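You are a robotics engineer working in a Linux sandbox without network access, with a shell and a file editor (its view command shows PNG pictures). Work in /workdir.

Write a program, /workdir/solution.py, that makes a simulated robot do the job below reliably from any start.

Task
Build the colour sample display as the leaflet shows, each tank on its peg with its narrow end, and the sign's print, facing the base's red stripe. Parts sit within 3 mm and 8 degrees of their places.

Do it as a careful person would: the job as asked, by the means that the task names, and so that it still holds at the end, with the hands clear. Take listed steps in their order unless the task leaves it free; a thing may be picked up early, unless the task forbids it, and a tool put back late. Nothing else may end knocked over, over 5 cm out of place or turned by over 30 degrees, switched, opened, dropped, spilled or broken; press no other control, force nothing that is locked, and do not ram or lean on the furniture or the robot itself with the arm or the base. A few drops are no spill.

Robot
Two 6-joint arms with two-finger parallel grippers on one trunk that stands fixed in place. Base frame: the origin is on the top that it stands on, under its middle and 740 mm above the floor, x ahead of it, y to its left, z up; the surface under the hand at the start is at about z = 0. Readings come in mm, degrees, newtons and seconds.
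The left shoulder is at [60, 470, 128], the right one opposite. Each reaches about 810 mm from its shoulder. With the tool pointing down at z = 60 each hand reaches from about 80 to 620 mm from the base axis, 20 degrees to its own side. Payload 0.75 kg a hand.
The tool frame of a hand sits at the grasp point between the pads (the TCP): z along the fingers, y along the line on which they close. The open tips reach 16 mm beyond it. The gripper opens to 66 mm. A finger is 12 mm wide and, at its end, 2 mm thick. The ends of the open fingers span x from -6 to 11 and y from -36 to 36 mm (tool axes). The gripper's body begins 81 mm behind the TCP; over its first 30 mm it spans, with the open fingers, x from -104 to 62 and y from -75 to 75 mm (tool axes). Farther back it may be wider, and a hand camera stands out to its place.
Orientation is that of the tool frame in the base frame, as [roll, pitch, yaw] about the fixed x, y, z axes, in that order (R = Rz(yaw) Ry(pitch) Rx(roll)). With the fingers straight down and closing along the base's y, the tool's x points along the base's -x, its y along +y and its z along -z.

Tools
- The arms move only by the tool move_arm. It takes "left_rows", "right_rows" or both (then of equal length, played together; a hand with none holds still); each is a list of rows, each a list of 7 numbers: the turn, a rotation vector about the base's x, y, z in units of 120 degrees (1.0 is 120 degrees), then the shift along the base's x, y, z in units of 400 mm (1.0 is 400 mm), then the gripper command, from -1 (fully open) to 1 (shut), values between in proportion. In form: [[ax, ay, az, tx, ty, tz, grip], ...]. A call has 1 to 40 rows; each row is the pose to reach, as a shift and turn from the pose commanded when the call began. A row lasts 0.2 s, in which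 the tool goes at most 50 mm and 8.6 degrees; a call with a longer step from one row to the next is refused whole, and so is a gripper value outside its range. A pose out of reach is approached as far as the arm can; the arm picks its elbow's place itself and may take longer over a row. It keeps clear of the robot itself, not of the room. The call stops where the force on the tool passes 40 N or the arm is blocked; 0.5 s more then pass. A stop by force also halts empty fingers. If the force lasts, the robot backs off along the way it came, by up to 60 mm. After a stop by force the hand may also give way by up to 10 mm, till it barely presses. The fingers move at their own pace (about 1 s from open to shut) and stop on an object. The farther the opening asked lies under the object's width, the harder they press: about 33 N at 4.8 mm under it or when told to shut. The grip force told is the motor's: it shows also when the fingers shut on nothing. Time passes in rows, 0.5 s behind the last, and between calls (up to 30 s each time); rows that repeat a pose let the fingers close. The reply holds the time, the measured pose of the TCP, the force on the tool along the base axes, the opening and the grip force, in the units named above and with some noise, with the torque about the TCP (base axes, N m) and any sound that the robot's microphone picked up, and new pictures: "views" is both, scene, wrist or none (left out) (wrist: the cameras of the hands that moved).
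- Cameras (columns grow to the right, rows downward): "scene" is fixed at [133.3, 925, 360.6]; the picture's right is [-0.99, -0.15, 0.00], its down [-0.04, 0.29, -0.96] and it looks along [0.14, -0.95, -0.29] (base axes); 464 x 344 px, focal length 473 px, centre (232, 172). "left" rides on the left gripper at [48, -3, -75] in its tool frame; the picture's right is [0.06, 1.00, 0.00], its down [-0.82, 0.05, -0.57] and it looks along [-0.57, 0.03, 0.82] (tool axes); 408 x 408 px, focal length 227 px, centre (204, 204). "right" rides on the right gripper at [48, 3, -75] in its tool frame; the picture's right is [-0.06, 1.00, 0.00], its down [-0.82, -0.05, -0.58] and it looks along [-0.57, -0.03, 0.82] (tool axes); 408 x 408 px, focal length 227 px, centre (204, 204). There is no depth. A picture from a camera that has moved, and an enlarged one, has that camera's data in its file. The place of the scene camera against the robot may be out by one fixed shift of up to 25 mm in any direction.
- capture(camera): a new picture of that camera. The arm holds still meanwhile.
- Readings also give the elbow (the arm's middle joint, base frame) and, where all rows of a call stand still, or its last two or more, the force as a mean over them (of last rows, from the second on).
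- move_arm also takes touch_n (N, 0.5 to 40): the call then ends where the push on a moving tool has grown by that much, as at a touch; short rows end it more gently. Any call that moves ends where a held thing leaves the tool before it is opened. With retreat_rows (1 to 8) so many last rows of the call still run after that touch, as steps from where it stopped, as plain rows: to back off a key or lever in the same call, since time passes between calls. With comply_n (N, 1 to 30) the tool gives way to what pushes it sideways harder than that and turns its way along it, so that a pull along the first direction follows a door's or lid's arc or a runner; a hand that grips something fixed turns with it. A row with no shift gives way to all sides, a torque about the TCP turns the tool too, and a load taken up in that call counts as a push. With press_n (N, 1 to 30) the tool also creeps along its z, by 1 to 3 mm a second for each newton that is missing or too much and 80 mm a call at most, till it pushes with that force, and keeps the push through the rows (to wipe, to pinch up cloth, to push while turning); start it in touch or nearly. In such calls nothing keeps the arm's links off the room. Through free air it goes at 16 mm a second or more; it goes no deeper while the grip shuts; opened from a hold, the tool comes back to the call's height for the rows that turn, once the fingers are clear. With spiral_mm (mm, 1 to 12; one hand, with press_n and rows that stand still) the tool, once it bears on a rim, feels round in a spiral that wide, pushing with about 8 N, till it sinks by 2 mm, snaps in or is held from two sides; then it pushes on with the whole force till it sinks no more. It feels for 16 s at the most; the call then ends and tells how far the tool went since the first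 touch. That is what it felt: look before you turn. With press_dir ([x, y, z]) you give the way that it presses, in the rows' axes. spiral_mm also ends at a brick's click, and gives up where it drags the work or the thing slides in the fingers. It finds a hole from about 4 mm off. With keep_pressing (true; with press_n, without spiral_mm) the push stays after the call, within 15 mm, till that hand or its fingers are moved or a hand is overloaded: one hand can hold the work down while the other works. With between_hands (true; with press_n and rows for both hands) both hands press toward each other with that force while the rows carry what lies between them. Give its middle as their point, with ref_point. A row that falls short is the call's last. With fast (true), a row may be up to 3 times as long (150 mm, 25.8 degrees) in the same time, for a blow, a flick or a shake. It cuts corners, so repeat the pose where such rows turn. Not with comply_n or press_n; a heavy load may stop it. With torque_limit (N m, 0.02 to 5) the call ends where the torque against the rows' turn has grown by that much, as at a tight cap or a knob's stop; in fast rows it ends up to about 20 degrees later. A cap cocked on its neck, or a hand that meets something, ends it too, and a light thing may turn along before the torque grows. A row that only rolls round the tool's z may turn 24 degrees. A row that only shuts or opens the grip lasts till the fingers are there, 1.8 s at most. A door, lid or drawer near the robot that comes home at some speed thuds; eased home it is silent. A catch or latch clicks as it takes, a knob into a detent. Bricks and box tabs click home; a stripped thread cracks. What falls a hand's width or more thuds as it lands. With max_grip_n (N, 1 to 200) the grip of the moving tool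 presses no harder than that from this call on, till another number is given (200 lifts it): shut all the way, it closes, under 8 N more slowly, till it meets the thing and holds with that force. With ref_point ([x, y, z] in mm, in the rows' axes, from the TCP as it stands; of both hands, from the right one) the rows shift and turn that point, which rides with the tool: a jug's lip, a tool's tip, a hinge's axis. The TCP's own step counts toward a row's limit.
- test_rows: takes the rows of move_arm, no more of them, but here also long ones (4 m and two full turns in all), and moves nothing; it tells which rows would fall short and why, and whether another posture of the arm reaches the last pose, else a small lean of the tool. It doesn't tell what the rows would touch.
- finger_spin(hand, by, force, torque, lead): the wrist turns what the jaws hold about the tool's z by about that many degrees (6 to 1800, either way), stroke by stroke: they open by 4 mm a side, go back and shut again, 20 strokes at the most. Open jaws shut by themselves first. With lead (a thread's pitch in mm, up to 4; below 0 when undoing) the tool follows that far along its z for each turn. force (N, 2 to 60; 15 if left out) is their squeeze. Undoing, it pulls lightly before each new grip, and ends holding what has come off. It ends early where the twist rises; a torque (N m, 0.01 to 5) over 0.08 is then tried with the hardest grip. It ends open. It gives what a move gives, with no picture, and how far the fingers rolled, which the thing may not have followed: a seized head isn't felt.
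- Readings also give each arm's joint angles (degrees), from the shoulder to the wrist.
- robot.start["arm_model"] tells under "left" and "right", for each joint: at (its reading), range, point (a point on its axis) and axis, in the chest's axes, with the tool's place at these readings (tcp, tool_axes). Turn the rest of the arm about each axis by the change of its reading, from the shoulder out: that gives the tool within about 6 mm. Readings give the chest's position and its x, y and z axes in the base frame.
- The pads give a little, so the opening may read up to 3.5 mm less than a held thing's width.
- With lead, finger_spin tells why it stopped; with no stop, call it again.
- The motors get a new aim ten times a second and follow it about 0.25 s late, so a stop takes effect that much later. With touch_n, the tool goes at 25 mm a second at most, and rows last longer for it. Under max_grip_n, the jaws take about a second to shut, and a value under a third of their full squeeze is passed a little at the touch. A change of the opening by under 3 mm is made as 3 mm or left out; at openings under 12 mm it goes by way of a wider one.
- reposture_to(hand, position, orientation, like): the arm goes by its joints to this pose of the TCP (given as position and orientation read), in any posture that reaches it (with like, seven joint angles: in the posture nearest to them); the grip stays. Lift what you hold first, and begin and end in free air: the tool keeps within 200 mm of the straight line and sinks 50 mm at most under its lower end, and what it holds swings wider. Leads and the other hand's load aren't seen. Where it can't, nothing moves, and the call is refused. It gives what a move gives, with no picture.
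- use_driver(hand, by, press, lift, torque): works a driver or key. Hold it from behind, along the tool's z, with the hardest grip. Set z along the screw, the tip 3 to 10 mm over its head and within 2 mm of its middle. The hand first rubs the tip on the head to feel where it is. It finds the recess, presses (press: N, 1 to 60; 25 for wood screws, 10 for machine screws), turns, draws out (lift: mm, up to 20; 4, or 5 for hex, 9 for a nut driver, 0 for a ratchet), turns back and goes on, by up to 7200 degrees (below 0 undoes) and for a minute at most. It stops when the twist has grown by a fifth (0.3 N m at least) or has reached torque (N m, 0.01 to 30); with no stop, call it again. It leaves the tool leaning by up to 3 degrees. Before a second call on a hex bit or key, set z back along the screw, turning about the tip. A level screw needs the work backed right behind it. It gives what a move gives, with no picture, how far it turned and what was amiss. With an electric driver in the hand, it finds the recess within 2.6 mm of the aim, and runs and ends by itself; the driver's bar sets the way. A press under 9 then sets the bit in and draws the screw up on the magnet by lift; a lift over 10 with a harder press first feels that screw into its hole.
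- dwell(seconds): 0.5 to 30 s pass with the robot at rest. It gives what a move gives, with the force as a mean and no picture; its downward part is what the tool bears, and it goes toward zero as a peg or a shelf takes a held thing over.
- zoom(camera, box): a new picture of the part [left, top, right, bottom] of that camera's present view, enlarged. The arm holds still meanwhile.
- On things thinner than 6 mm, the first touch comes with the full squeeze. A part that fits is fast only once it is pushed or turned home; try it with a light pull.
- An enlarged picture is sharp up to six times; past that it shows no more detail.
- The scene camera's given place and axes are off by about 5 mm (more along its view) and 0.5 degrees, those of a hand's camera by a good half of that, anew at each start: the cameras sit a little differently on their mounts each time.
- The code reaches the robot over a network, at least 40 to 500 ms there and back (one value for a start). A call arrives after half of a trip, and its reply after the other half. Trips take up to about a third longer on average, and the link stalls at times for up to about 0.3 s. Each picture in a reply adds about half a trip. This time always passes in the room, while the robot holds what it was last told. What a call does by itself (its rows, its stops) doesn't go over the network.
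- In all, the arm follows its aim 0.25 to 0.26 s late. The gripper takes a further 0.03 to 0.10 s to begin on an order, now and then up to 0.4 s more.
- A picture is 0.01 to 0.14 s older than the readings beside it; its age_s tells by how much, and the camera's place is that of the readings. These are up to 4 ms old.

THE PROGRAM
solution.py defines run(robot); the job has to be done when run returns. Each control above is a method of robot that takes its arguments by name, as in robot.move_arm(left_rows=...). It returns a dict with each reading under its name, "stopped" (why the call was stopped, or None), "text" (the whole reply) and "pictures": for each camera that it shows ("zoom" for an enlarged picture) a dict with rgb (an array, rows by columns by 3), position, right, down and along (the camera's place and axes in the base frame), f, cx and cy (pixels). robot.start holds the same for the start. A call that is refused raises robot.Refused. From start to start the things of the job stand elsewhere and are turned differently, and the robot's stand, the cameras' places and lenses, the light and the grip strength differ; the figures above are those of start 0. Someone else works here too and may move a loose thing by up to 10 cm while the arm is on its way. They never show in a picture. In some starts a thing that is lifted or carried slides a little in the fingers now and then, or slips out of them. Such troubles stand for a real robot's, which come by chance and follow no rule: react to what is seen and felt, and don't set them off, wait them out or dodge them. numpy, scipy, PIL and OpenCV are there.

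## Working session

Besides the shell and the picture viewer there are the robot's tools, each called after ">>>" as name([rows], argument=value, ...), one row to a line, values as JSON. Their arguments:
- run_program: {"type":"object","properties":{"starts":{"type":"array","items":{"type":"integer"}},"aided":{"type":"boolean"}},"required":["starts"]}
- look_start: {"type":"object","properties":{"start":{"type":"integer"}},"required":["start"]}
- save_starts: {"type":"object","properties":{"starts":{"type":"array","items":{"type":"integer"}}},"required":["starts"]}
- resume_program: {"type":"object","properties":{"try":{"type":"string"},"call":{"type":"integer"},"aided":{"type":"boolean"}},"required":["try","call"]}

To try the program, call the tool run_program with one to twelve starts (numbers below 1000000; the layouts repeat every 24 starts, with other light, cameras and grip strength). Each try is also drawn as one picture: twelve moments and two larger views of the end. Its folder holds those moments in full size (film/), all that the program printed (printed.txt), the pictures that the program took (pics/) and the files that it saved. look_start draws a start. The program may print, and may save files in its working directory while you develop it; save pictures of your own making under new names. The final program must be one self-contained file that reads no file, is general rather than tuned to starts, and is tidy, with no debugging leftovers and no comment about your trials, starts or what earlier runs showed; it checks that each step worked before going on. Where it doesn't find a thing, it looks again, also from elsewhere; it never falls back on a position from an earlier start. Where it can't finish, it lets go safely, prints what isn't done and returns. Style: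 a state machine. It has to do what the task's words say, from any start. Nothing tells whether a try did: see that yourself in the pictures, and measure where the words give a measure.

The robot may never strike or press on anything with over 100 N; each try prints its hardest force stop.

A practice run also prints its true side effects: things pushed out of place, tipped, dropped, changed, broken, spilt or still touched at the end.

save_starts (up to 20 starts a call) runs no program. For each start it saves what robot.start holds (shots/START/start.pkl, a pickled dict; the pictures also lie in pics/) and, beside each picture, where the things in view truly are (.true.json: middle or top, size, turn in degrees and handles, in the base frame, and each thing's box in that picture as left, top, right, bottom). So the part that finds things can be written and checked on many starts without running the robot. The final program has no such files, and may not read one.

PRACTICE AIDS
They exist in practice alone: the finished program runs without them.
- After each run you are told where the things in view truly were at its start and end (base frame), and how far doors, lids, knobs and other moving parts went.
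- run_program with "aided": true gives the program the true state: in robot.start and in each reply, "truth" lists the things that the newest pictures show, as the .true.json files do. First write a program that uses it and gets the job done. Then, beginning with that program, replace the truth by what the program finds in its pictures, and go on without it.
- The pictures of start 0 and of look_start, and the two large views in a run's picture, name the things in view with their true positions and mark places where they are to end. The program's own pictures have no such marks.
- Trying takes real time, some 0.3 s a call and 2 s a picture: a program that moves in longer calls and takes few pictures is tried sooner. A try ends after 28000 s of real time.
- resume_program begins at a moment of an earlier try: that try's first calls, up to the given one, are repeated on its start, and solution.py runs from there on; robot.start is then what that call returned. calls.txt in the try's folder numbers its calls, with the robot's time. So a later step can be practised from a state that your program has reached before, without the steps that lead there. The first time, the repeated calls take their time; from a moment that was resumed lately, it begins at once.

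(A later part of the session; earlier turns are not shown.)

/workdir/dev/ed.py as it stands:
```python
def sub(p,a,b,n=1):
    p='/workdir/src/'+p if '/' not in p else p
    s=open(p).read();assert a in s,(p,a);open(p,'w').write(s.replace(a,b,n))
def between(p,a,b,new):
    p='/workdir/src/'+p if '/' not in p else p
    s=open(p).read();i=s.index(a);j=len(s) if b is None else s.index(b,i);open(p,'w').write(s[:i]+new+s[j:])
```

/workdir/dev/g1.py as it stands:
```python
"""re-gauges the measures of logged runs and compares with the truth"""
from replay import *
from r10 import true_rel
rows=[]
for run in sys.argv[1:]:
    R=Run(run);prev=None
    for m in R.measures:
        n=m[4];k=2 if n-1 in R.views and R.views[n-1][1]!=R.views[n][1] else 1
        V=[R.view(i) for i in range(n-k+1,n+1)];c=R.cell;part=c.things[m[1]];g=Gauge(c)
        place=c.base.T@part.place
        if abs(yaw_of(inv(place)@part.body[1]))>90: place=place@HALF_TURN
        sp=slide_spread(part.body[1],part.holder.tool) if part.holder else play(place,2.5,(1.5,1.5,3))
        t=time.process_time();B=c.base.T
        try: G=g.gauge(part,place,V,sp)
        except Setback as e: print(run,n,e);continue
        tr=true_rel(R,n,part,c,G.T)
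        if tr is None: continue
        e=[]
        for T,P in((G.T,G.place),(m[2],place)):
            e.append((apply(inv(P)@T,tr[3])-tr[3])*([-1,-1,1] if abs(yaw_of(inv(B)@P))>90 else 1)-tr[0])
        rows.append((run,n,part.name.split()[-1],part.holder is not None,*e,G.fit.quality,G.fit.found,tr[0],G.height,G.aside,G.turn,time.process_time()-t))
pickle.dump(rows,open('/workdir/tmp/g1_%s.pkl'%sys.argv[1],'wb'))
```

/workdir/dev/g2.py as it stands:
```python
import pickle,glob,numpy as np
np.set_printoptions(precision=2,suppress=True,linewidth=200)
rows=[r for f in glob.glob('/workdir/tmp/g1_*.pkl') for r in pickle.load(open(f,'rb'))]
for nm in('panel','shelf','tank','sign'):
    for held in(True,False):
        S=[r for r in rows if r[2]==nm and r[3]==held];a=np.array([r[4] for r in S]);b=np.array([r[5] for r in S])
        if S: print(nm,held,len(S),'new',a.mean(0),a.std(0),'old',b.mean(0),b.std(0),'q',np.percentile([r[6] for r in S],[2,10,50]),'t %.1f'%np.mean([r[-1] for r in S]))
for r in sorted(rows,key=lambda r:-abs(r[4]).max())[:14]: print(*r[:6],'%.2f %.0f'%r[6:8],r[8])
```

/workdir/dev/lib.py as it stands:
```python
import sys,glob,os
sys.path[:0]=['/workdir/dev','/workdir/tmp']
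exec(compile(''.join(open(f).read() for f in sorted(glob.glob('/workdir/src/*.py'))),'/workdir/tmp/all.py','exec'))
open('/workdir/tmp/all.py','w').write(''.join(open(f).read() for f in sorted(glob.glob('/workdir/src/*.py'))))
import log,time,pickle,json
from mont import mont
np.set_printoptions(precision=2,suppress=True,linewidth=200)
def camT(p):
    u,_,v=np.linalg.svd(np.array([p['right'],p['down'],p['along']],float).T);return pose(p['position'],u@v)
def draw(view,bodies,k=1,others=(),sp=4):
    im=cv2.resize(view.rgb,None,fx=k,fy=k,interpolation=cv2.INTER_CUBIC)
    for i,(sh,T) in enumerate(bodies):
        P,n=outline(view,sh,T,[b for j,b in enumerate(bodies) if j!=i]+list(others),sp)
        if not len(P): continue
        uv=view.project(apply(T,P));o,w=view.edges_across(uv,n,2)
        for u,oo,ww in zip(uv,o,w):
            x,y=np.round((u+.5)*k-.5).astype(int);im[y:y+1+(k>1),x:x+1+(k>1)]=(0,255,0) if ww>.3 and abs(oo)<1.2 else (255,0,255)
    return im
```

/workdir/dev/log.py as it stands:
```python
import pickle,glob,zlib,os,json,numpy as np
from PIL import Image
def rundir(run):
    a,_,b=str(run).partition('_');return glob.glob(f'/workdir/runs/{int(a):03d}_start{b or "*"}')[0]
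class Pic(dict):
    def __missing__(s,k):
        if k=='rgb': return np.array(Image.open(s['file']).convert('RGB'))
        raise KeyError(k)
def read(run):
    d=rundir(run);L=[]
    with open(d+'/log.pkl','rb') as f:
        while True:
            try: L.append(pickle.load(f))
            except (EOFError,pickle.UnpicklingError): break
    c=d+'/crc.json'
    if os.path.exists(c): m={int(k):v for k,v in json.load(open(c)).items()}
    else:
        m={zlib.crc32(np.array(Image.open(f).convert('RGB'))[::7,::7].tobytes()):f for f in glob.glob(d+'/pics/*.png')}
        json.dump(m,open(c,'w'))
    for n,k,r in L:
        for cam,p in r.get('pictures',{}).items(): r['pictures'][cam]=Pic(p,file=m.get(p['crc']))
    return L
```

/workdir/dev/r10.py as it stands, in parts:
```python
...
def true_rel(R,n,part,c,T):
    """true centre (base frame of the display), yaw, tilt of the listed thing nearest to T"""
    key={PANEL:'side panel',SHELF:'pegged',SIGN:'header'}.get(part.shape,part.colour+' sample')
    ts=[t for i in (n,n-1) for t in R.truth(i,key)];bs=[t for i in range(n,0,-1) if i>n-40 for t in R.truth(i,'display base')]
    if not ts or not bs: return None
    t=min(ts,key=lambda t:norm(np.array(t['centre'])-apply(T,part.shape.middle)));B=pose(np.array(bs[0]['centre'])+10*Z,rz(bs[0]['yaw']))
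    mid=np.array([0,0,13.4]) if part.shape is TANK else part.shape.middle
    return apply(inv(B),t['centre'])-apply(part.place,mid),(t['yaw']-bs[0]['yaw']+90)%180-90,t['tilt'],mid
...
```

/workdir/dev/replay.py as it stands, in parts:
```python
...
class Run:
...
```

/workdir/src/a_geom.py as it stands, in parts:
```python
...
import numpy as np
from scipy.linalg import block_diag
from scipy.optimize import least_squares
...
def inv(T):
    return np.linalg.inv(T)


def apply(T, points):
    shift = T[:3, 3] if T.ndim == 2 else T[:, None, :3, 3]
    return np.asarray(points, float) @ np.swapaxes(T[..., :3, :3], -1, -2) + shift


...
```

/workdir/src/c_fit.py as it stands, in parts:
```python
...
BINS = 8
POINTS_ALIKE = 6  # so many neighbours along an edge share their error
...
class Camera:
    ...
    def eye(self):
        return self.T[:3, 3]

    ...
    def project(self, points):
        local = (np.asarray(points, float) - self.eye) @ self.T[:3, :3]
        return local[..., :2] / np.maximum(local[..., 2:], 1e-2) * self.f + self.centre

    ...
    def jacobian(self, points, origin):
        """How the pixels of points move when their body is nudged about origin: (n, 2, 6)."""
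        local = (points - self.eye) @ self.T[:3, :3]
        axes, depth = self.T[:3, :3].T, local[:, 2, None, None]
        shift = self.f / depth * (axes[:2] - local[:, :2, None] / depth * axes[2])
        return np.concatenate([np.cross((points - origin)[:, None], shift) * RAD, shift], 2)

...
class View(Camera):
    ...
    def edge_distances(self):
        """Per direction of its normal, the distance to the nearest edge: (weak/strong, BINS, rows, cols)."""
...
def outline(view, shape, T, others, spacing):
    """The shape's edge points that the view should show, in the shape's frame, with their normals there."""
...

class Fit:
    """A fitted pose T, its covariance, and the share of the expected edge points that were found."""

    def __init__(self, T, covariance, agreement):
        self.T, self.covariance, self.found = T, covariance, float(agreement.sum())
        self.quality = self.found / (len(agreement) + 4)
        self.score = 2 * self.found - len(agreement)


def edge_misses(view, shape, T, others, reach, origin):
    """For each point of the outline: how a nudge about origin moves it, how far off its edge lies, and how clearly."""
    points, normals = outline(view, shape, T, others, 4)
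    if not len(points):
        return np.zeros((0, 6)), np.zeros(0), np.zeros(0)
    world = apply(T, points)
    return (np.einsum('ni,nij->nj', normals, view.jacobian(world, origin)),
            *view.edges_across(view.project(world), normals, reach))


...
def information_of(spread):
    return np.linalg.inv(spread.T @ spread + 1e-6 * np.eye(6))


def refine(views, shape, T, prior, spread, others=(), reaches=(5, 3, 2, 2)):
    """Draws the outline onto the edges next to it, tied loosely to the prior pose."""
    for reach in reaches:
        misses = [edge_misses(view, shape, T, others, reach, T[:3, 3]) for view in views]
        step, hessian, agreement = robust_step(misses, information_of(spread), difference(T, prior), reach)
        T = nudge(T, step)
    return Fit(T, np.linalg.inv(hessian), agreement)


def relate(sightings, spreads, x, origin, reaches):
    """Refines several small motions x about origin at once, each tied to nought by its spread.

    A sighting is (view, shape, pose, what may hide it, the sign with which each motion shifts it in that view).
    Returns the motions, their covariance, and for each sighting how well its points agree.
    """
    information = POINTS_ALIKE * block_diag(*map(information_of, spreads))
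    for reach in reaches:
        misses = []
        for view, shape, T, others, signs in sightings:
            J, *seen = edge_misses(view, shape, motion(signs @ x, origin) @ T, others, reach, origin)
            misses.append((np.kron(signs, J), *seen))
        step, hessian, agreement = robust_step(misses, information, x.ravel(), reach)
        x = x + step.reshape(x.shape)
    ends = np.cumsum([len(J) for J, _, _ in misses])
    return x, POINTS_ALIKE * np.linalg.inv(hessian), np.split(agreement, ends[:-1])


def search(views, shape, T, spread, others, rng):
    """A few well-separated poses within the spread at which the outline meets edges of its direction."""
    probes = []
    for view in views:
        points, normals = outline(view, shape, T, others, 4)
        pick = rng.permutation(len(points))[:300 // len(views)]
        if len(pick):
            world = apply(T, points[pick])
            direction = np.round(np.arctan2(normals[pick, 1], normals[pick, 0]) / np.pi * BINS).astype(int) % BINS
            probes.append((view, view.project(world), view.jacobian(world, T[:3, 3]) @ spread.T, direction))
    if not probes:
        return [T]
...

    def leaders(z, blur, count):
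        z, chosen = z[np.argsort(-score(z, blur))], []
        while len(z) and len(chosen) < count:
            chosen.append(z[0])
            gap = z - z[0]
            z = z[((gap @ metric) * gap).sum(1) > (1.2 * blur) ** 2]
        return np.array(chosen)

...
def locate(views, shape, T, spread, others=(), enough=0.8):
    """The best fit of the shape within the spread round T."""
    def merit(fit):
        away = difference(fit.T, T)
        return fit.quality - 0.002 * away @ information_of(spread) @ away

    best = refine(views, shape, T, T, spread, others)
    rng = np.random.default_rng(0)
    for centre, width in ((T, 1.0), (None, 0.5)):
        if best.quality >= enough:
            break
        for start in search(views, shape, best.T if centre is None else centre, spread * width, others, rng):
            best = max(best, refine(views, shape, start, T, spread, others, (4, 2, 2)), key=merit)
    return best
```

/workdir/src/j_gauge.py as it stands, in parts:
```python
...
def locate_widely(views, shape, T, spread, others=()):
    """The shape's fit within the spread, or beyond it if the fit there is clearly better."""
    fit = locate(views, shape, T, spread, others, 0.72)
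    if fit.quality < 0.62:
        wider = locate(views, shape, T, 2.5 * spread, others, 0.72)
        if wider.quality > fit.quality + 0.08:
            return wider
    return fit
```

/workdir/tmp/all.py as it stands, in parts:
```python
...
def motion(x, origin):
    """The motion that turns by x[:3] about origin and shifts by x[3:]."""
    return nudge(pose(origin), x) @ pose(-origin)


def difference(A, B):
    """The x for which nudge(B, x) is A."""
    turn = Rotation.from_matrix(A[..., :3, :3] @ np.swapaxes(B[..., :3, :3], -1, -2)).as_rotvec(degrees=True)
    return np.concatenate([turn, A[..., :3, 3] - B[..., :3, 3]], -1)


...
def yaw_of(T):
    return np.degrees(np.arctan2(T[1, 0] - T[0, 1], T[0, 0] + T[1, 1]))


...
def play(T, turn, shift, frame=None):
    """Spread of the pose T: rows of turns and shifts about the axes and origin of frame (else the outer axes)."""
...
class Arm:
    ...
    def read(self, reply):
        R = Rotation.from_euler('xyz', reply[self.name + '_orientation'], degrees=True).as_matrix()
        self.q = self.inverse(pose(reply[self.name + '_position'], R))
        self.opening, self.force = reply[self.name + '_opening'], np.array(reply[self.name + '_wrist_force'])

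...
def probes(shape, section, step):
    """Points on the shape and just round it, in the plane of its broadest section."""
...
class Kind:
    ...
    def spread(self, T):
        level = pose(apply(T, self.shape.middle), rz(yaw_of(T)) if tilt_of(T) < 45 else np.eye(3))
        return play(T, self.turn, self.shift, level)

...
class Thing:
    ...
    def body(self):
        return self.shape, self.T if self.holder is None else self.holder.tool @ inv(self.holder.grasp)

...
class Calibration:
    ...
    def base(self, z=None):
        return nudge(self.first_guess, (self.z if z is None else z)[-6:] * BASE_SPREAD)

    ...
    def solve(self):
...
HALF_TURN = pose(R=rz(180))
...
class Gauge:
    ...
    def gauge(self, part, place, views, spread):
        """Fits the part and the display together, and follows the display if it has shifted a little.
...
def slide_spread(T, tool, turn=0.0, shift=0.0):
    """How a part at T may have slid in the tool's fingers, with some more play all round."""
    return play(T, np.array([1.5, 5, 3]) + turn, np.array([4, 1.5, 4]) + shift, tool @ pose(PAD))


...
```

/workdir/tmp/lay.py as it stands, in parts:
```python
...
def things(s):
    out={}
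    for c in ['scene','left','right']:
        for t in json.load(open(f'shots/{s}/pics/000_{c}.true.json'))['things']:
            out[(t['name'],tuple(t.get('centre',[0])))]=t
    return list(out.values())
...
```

View /workdir/tmp/o.png

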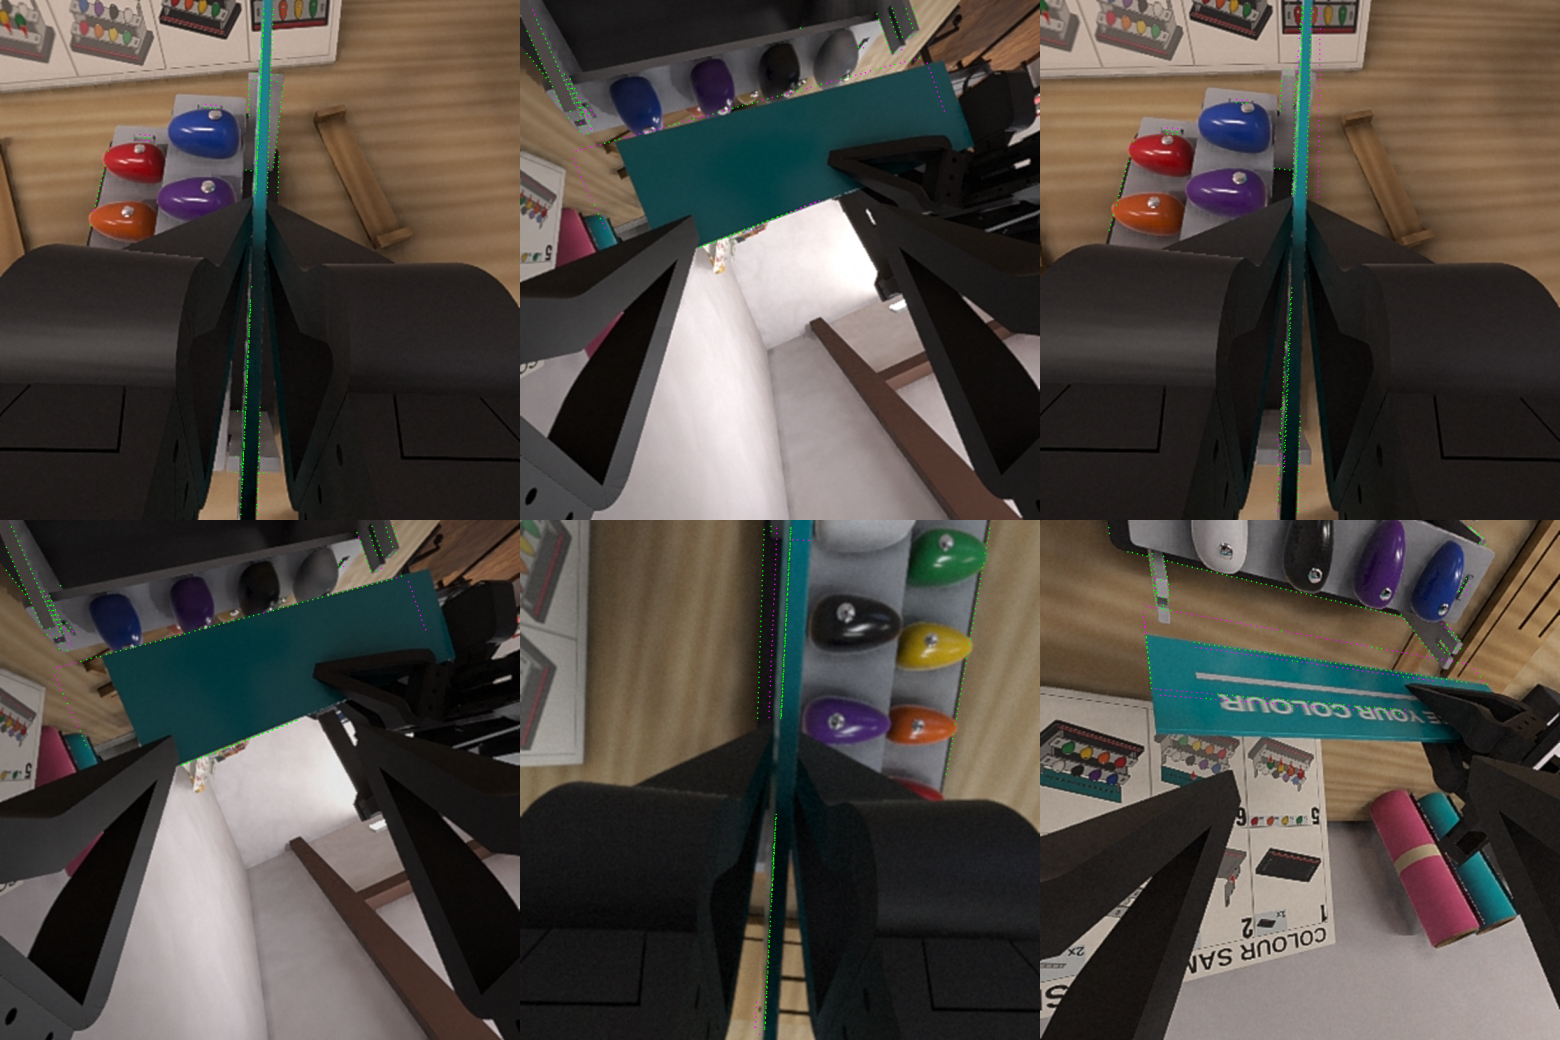

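```bash
cd /workdir; cat > dev/e1.py <<'E'
from ed import *
between('c_fit.py',"class Fit:","def edge_misses",'''class Fit:
    """A fitted pose T, its covariance, and the share of the expected edge points that were found.

    weakest is that share among the points that fix the pose in its worst direction.
    """

    def __init__(self, T, covariance, agreement, weakest=1.0):
        self.T, self.covariance, self.found, self.weakest = T, covariance, float(agreement.sum()), weakest
        self.quality = self.found / (len(agreement) + 4)
        self.score = 2 * self.found - len(agreement)


''')
sub('c_fit.py',"""    return Fit(T, np.linalg.inv(hessian), agreement)
""","""    J, known = np.vstack([J for J, _, _ in misses]), 4 * POINTS_ALIKE * information_of(spread)
    shares = eigh((J.T * agreement) @ J + known, J.T @ J + known, eigvals_only=True)
    return Fit(T, np.linalg.inv(hessian), agreement, shares[0])
""")
sub('a_geom.py',"import block_diag","import block_diag, eigh")
between('c_fit.py',"    probes = []\n    for view in views:","    def leaders(z, blur, count)",'''    probes, across = [], []
    for view in views:
        points, normals = outline(view, shape, T, others, 4)
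        pick = rng.permutation(len(points))[:300 // len(views)]
        if len(pick):
            world = apply(T, points[pick])
            direction = np.round(np.arctan2(normals[pick, 1], normals[pick, 0]) / np.pi * BINS).astype(int) % BINS
            probes.append((view, view.project(world), view.jacobian(world, T[:3, 3]) @ spread.T, direction))
            across.append(np.einsum('ni,nij->nj', normals[pick], probes[-1][2]))
    if not probes:
        return [T]
    flow, across = np.concatenate([probe[2] for probe in probes]).reshape(-1, len(spread)), np.vstack(across)
    metric = flow.T @ flow / len(across)
    gains, modes = np.linalg.eigh(metric)
    gains = np.sqrt(np.maximum(gains, 1e-9))
    leverage = (across * np.linalg.solve(across.T @ across + 30 * np.eye(len(spread)), across.T).T).sum(1)
    weights = (0.25 / len(across) + 0.25 * leverage / (leverage.sum() + 1e-9)).astype(np.float32)

    def score(z, blur):
        closeness = np.exp(-0.5 * (np.arange(256) / 4 / blur) ** 2).astype(np.float32)
        marks = []
        for view, uv, J, direction in probes:
            moved = (z @ J.reshape(-1, len(spread)).T).reshape(len(z), -1, 2) + uv + 0.5
            u, v = (np.clip(moved[..., k], 0, view.size[k] - 1).astype(int) for k in range(2))
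            marks.append(closeness[view.edge_distances()[:, direction, v, u]].sum(0))
        return np.hstack(marks) @ weights - 0.006 * (z ** 2).sum(1)

''')
sub('c_fit.py',"        if best.quality >= enough:\n","        if best.quality >= enough and best.weakest > 0.4:\n")
sub('j_gauge.py',"""    if fit.quality < 0.62:
        wider = locate(views, shape, T, 2.5 * spread, others, 0.72)
        if wider.quality > fit.quality + 0.08:
""","""    if fit.quality < 0.7 or fit.weakest < 0.3:
        wider = locate(views, shape, T, 3 * spread, others, 0.9)
        if wider.quality + 0.1 * wider.weakest > fit.quality + 0.1 * fit.weakest + 0.08:
""")
E
python3 -c "
import sys;sys.path.insert(0,'dev');exec(open('dev/e1.py').read())"
(cd dev; python3 g1.py 14_1 14_2 14_3 & python3 g1.py 14_4 14_6 14_7; wait; python3 g2.py)
```

```text
panel True 49 new [0.22 0.32 0.47] [0.68 0.75 0.43] old [ 0.36  1.09 -0.84] [0.9  2.31 3.43] q [0.72 0.78 0.85] t 1.3
panel False 12 new [ 0.16  0.15 -0.18] [0.48 0.66 0.19] old [0.31 0.09 0.02] [0.5  0.77 0.32] q [0.71 0.73 0.83] t 1.0
shelf True 69 new [ 0.05 -0.3   0.51] [0.8  0.5  0.47] old [ 0.04 -0.32  0.56] [0.91 0.52 0.61] q [0.8  0.82 0.88] t 1.6
shelf False 12 new [-0.04 -0.26  0.75] [0.47 0.49 0.27] old [-0.1  -0.3   0.89] [0.53 0.54 0.23] q [0.81 0.83 0.9 ] t 1.7
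tank True 235 new [ 0.25  0.17 -0.44] [0.7  1.61 1.1 ] old [ 0.16  0.32 -0.44] [0.7  1.58 1.11] q [0.6  0.68 0.79] t 1.4
tank False 61 new [ 0.22 -0.13  0.19] [0.7  0.94 0.88] old [ 0.26 -0.02 -0.63] [0.67 1.2  2.49] q [0.59 0.65 0.79] t 1.4
sign True 151 new [-0.82  1.18 -0.68] [4.91 1.35 3.5 ] old [-1.28  1.45 -1.79] [6.23 1.56 6.88] q [0.73 0.77 0.85] t 2.7
sign False 5 new [-7.41 -0.2   6.21] [15.36  0.63 12.22] old [-7.77 -0.07  5.76] [14.67  0.48 12.55] q [0.57 0.65 0.81] t 2.5
14_6 1197 sign False [-38.1   -1.22  30.64] [-37.1   -0.64  30.87] 0.55 368 [ 38.42  -0.39 -29.  ]
14_1 1467 sign True [  0.43   1.35 -28.94] [  0.57   1.49 -28.84] 0.67 389 [ 0.41 -2.4  24.  ]
14_1 1518 sign True [ -0.21   1.24 -28.79] [ -0.18   1.46 -29.33] 0.68 388 [ 0.55 -1.41 23.  ]
14_6 1166 sign True [-24.44   1.36   0.98] [-26.37   1.5    0.34] 0.89 474 [28.61 -2.3  28.  ]
14_6 1170 sign True [-24.08   0.17   0.98] [-25.4    1.28   0.9 ] 0.83 398 [27.43 -1.51 41.  ]
14_6 1149 sign True [-24.01   1.61   0.56] [-26.56   2.3    0.23] 0.85 447 [24.27 -6.2  41.  ]
14_6 1192 sign True [-20.88   1.14  -0.23] [-24.22   2.5    0.81] 0.84 440 [26.45 -1.7  -1.  ]
14_6 1130 sign True [-19.27   1.37   0.75] [-22.32   2.62  -1.59] 0.87 380 [22.72 -3.44 43.  ]
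14_6 1105 sign True [-17.39   0.79  -1.48] [-17.95   1.79  -3.96] 0.88 381 [21.55 -2.65 48.  ]
14_6 1076 sign True [-16.18   1.43  -0.16] [-16.16   2.63   0.64] 0.75 399 [15.06 -5.95 42.  ]
14_6 1102 sign True [-15.55   2.17  -3.6 ] [-18.79   3.27  -6.3 ] 0.87 380 [18.79 -4.21 60.  ]
14_6 1043 sign True [-7.93  0.77  0.23] [-7.38  3.06 -0.14] 0.83 500 [ 6.44 -3.55 28.  ]
14_1 1494 sign True [-0.16  3.37 -5.88] [  0.59   1.33 -28.56] 0.77 426 [-1.57 -2.12 25.  ]
14_1 1448 sign True [ 0.32  2.4  -5.65] [  1.15   0.31 -29.15] 0.81 432 [-1.29 -0.14 24.  ]
```

```bash
cd /workdir; cat > dev/e1.py <<'E'
from ed import *
between('c_fit.py',"class Fit:","def edge_misses",'''class Fit:
    """A fitted pose T, its covariance, and the share of the expected edge points that were found.

    loose is the nudge against which the fewest of the expected points were found, and weakest their share.
    """

    def __init__(self, T, covariance, agreement, loose=None, weakest=1.0):
        self.T, self.covariance, self.loose, self.weakest = T, covariance, loose, weakest
        self.found = float(agreement.sum())
        self.quality, self.score = self.found / (len(agreement) + 4), 2 * self.found - len(agreement)


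''')
between('c_fit.py',"    J, known = np.vstack(","def relate(",'''    J, known = np.vstack([J for J, _, _ in misses]), information_of(spread)
    shares, ways = eigh((J.T * agreement) @ J + 20 * known, J.T @ J + 20 * known)
    loose = ways[:, 0] / np.sqrt(ways[:, 0] @ known @ ways[:, 0])
    return Fit(T, np.linalg.inv(hessian), agreement, loose, shares[0])


''')
between('c_fit.py',"    best = refine(views, shape, T, T, spread, others)\n",None,'''    def improved(fit, centre, ways):
        starts = search(views, shape, centre, ways, others, rng)
        return max([fit] + [refine(views, shape, start, T, spread, others, (4, 2, 2)) for start in starts], key=merit)

    best, rng = refine(views, shape, T, T, spread, others), np.random.default_rng(0)
    if best.quality < enough:
        best = improved(best, T, spread)
    if best.quality < enough:
        best = improved(best, best.T, spread / 2)
    if best.weakest < 0.4:
        best = improved(best, best.T, 3 * best.loose[None])
    return best
''')
sub('c_fit.py',"return fit.quality - 0.002 * away @ information_of(spread) @ away","return fit.quality + 0.1 * fit.weakest - 0.002 * away @ information_of(spread) @ away")
E
python3 -c "
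import sys;sys.path.insert(0,'dev');exec(open('dev/e1.py').read())"
cat >> dev/g2.py <<'E'
for nm in('sign','tank','shelf','panel'):
  for run in sorted({r[0] for r in rows}):
    S=[r for r in rows if r[2]==nm and r[0]==run and r[3] and abs(r[4]).max()<6];H=[r[8] for r in rows if r[2]==nm and r[0]==run and abs(r[8][2])<1.5]
    if S: print(nm,run,len(S),np.mean([r[4] for r in S],0),np.std([r[4] for r in S],0),'home',len(H),np.mean(H,0) if H else '')
E
(cd dev; python3 g1.py 14_1 14_2 14_3 & python3 g1.py 14_4 14_6 14_7; wait; python3 g2.py)
```

```text
panel True 49 new [0.3  0.33 0.41] [0.74 0.76 0.47] old [ 0.36  1.09 -0.84] [0.9  2.31 3.43] q [0.72 0.77 0.85] t 1.1
panel False 12 new [ 0.16  0.15 -0.18] [0.48 0.66 0.19] old [0.31 0.09 0.02] [0.5  0.77 0.32] q [0.71 0.73 0.83] t 1.0
shelf True 69 new [ 0.02 -0.3   0.51] [0.79 0.5  0.47] old [ 0.04 -0.32  0.56] [0.91 0.52 0.61] q [0.8  0.82 0.88] t 1.4
shelf False 12 new [-0.04 -0.26  0.75] [0.47 0.49 0.27] old [-0.1  -0.3   0.89] [0.53 0.54 0.23] q [0.81 0.83 0.9 ] t 1.5
tank True 235 new [ 0.24  0.18 -0.44] [0.7 1.6 1.1] old [ 0.16  0.32 -0.44] [0.7  1.58 1.11] q [0.6  0.68 0.79] t 1.2
tank False 61 new [ 0.22 -0.13  0.19] [0.7  0.94 0.88] old [ 0.26 -0.02 -0.63] [0.67 1.2  2.49] q [0.59 0.65 0.79] t 1.2
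sign True 151 new [ 0.02  1.23 -0.64] [2.41 1.39 3.52] old [-1.28  1.45 -1.79] [6.23 1.56 6.88] q [0.72 0.77 0.85] t 2.2
sign False 5 new [-7.41 -0.2   6.21] [15.36  0.63 12.22] old [-7.77 -0.07  5.76] [14.67  0.48 12.55] q [0.57 0.65 0.81] t 2.4
14_6 1197 sign False [-38.1   -1.22  30.64] [-37.1   -0.64  30.87] 0.55 368 [ 38.42  -0.39 -29.  ]
14_1 1467 sign True [  0.43   1.35 -28.94] [  0.57   1.49 -28.84] 0.67 389 [ 0.41 -2.4  24.  ]
14_1 1518 sign True [ -0.21   1.24 -28.79] [ -0.18   1.46 -29.33] 0.68 388 [ 0.55 -1.41 23.  ]
14_6 1192 sign True [-20.88   1.14  -0.25] [-24.22   2.5    0.81] 0.84 440 [26.45 -1.7  -1.  ]
14_6 1043 sign True [-7.93  0.77  0.23] [-7.38  3.06 -0.14] 0.83 500 [ 6.44 -3.55 28.  ]
14_6 1097 sign True [-6.4  1.1 -1.2] [-15.11   3.24   4.08] 0.95 480 [18.6  -3.22  0.  ]
14_1 1243 sign True [-6.22  3.16  0.2 ] [ 3.18  2.8  -0.62] 0.80 410 [-5.81 -3.54 61.  ]
14_1 1494 sign True [-0.16  3.37 -5.88] [  0.59   1.33 -28.56] 0.77 426 [-1.57 -2.12 25.  ]
14_1 1448 sign True [ 0.32  2.4  -5.65] [  1.15   0.31 -29.15] 0.81 432 [-1.29 -0.14 24.  ]
14_1 757 sign True [ 5.39 -0.55  1.07] [ 5.29  1.05 -0.18] 0.76 344 [-5.39 -0.57 42.  ]
14_6 610 tank True [ 0.45 -4.77 -1.56] [ 0.44 -2.9  -0.63] 0.62 37 [ 0.9   4.89 25.6 ]
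14_3 302 tank True [ 0.27  4.72 -1.58] [ 0.66  4.52 -1.62] 0.70 34 [-0.19 -1.04  0.6 ]
14_1 1237 sign True [ 4.56  3.33 -1.41] [ 5.1   3.52 -1.55] 0.78 415 [-4.96 -4.67 28.  ]
14_3 902 sign True [-1.8  -1.75  4.36] [-2.01 -1.52  3.2 ] 0.72 301 [1.96 1.04 0.  ]
sign 14_1 78 [ 1.11  2.1  -0.9 ] [1.24 1.08 1.16] home 0 
sign 14_2 5 [0.22 0.97 0.02] [0.72 0.39 0.32] home 3 [1.11 0.03 0.  ]
sign 14_3 21 [-0.8  -0.47  0.6 ] [0.75 0.72 1.4 ] home 7 [1.81 0.9  0.  ]
sign 14_4 5 [-0.11 -0.37  1.06] [1.37 0.6  1.03] home 2 [-0.9   0.64  0.  ]
sign 14_6 33 [-0.8   0.58  0.44] [0.77 0.95 0.92] home 2 [22.53 -2.46 -0.5 ]
sign 14_7 3 [ 0.38  0.12 -0.1 ] [0.45 0.85 0.93] home 2 [-1.3   0.67  0.  ]
tank 14_1 31 [ 0.44  0.12 -0.08] [0.48 1.59 1.13] home 19 [-0.49  0.09 -0.24]
tank 14_2 42 [ 0.42  0.28 -0.49] [0.64 0.86 1.05] home 26 [-0.44 -0.08 -0.17]
tank 14_3 37 [ 0.04  1.27 -0.61] [0.78 1.61 1.3 ] home 20 [ 0.2  -0.35 -0.  ]
tank 14_4 27 [ 0.21 -0.13 -0.36] [0.84 0.93 0.97] home 18 [-0.79  0.47 -0.23]
tank 14_6 41 [ 0.22 -1.21 -0.17] [0.6  1.53 0.83] home 20 [-0.37  0.29 -0.3 ]
tank 14_7 57 [ 0.17  0.58 -0.71] [0.74 1.59 1.1 ] home 33 [ 0.31  0.5  -0.13]
shelf 14_1 6 [-0.1  -0.47  0.24] [0.75 0.28 0.24] home 4 [ 0.19 -0.07 -0.2 ]
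shelf 14_2 33 [ 0.25 -0.4   0.72] [0.88 0.39 0.42] home 16 [1.47 0.83 0.36]
shelf 14_3 6 [-0.27 -0.44  0.89] [0.72 0.39 0.39] home 4 [ 0.5   0.46 -0.2 ]
shelf 14_4 12 [-0.14 -0.24  0.24] [0.5  0.45 0.32] home 7 [-0.99  0.28  0.23]
shelf 14_6 6 [-0.54  0.25  0.41] [0.4  0.25 0.36] home 4 [ 0.39 -0.26 -0.2 ]
shelf 14_7 6 [ 0.05 -0.09 -0.06] [0.67 0.92 0.29] home 4 [ 0.05  0.24 -0.2 ]
panel 14_1 6 [0.66 0.44 0.32] [0.77 0.99 0.31] home 4 [0.01 0.09 0.5 ]
panel 14_2 6 [-0.11 -0.17  0.7 ] [0.32 0.4  0.43] home 4 [0.34 0.01 0.5 ]
panel 14_3 6 [ 0.09 -0.46  0.59] [0.55 0.19 0.46] home 4 [ 0.38 -0.    0.5 ]
panel 14_4 15 [0.76 0.78 0.37] [0.53 0.42 0.5 ] home 4 [-0.45 -0.38  0.5 ]
panel 14_6 10 [-0.53  0.45  0.14] [0.34 0.84 0.33] home 4 [-0.16  0.17  0.25]
panel 14_7 6 [0.79 0.18 0.55] [0.57 0.69 0.5 ] home 4 [0.73 0.22 0.5 ]
```

```bash
cd /workdir; cat > dev/g3.py <<'E'
"""draws the gaugings RUN:CALL"""
from replay import *
import lib
from r10 import true_rel
CAP={}
_rel=lib.relate
def rel(s,sp,x,o,r):
    out=_rel(s,sp,x,o,r);CAP['l']=(s,out[0],o,out[2]);return out
lib.relate=rel
def regauge(R,n):
    k=2 if n-1 in R.views and R.views[n-1][1]!=R.views[n][1] else 1
    V=[R.view(i) for i in range(n-k+1,n+1)];c=R.cell;part=R.part
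    m=[m for m in R.measures if m[4]==n]
    if m: part=c.things[m[0][1]]
    place=c.base.T@part.place
    if abs(yaw_of(inv(place)@part.body[1]))>90: place=place@HALF_TURN
    sp=slide_spread(part.body[1],part.holder.tool) if part.holder else play(place,2.5,(1.5,1.5,3))
    return V,part,Gauge(c).gauge(part,place,V,sp)
if __name__=='__main__':
  ims=[];S=int(os.environ.get('S',520));RR={}
  for a in sys.argv[1:]:
    run,n=a.split(':');n=int(n);R=RR.get(run) or RR.setdefault(run,Run(run))
    V,part,G=regauge(R,n);s,x,o,ag=CAP['l']
    print(a,'q %.2f'%G.fit.quality,'off',G.offsets.ravel(),'turn',difference(inv(G.place)@G.T,np.eye(4))[:3],'true',true_rel(R,n,part,R.cell,G.T),'\n  x',x[1:].round(1).tolist() if os.environ.get('X') else '')
    for v in V:
        B=[(sh,motion(sg@x,o)@T) for w,sh,T,ot,sg in s if w is v]
        ims.append(cv2.resize(draw(v,B,2,[t.body for t in R.cell.tanks if t.seated and t is not part]),(S,S),interpolation=cv2.INTER_AREA))
  W=min(len(ims),max(1,1600//S))
  while len(ims)%W: ims.append(0*ims[0])
  cv2.imwrite('/workdir/tmp/o.png',np.vstack([np.hstack(ims[i:i+W]) for i in range(0,len(ims),W)])[...,::-1])
E
cd dev; X=1 S=780 python3 g3.py 14_1:1237
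```

```text
14_1:1237 q 0.78 off [-0.41 -1.22 26.65 -0.41 -0.97 26.54] turn [0.4  0.03 0.06] true (array([-4.96, -4.67, 28.  ]), 1.0, 0, array([ 0.,  0., 36.])) 
  x [[-0.0, 0.0, 0.0, 0.0, 0.3, -0.0], [-0.0, 0.0, 0.0, -0.0, -0.0, 0.0], [-0.5, -0.1, 0.1, 0.1, 1.0, 0.9], [-0.2, -0.0, 0.0, -0.0, 0.3, -0.3], [0.0, -0.1, -0.1, 0.3, 0.1, 0.1], [-0.0, 0.1, -0.0, 0.1, 0.0, -0.1], [-0.0, -0.0, 0.0, -0.3, -0.3, 0.2], [-0.0, -0.0, -0.0, 0.4, -0.6, 0.1]]
```

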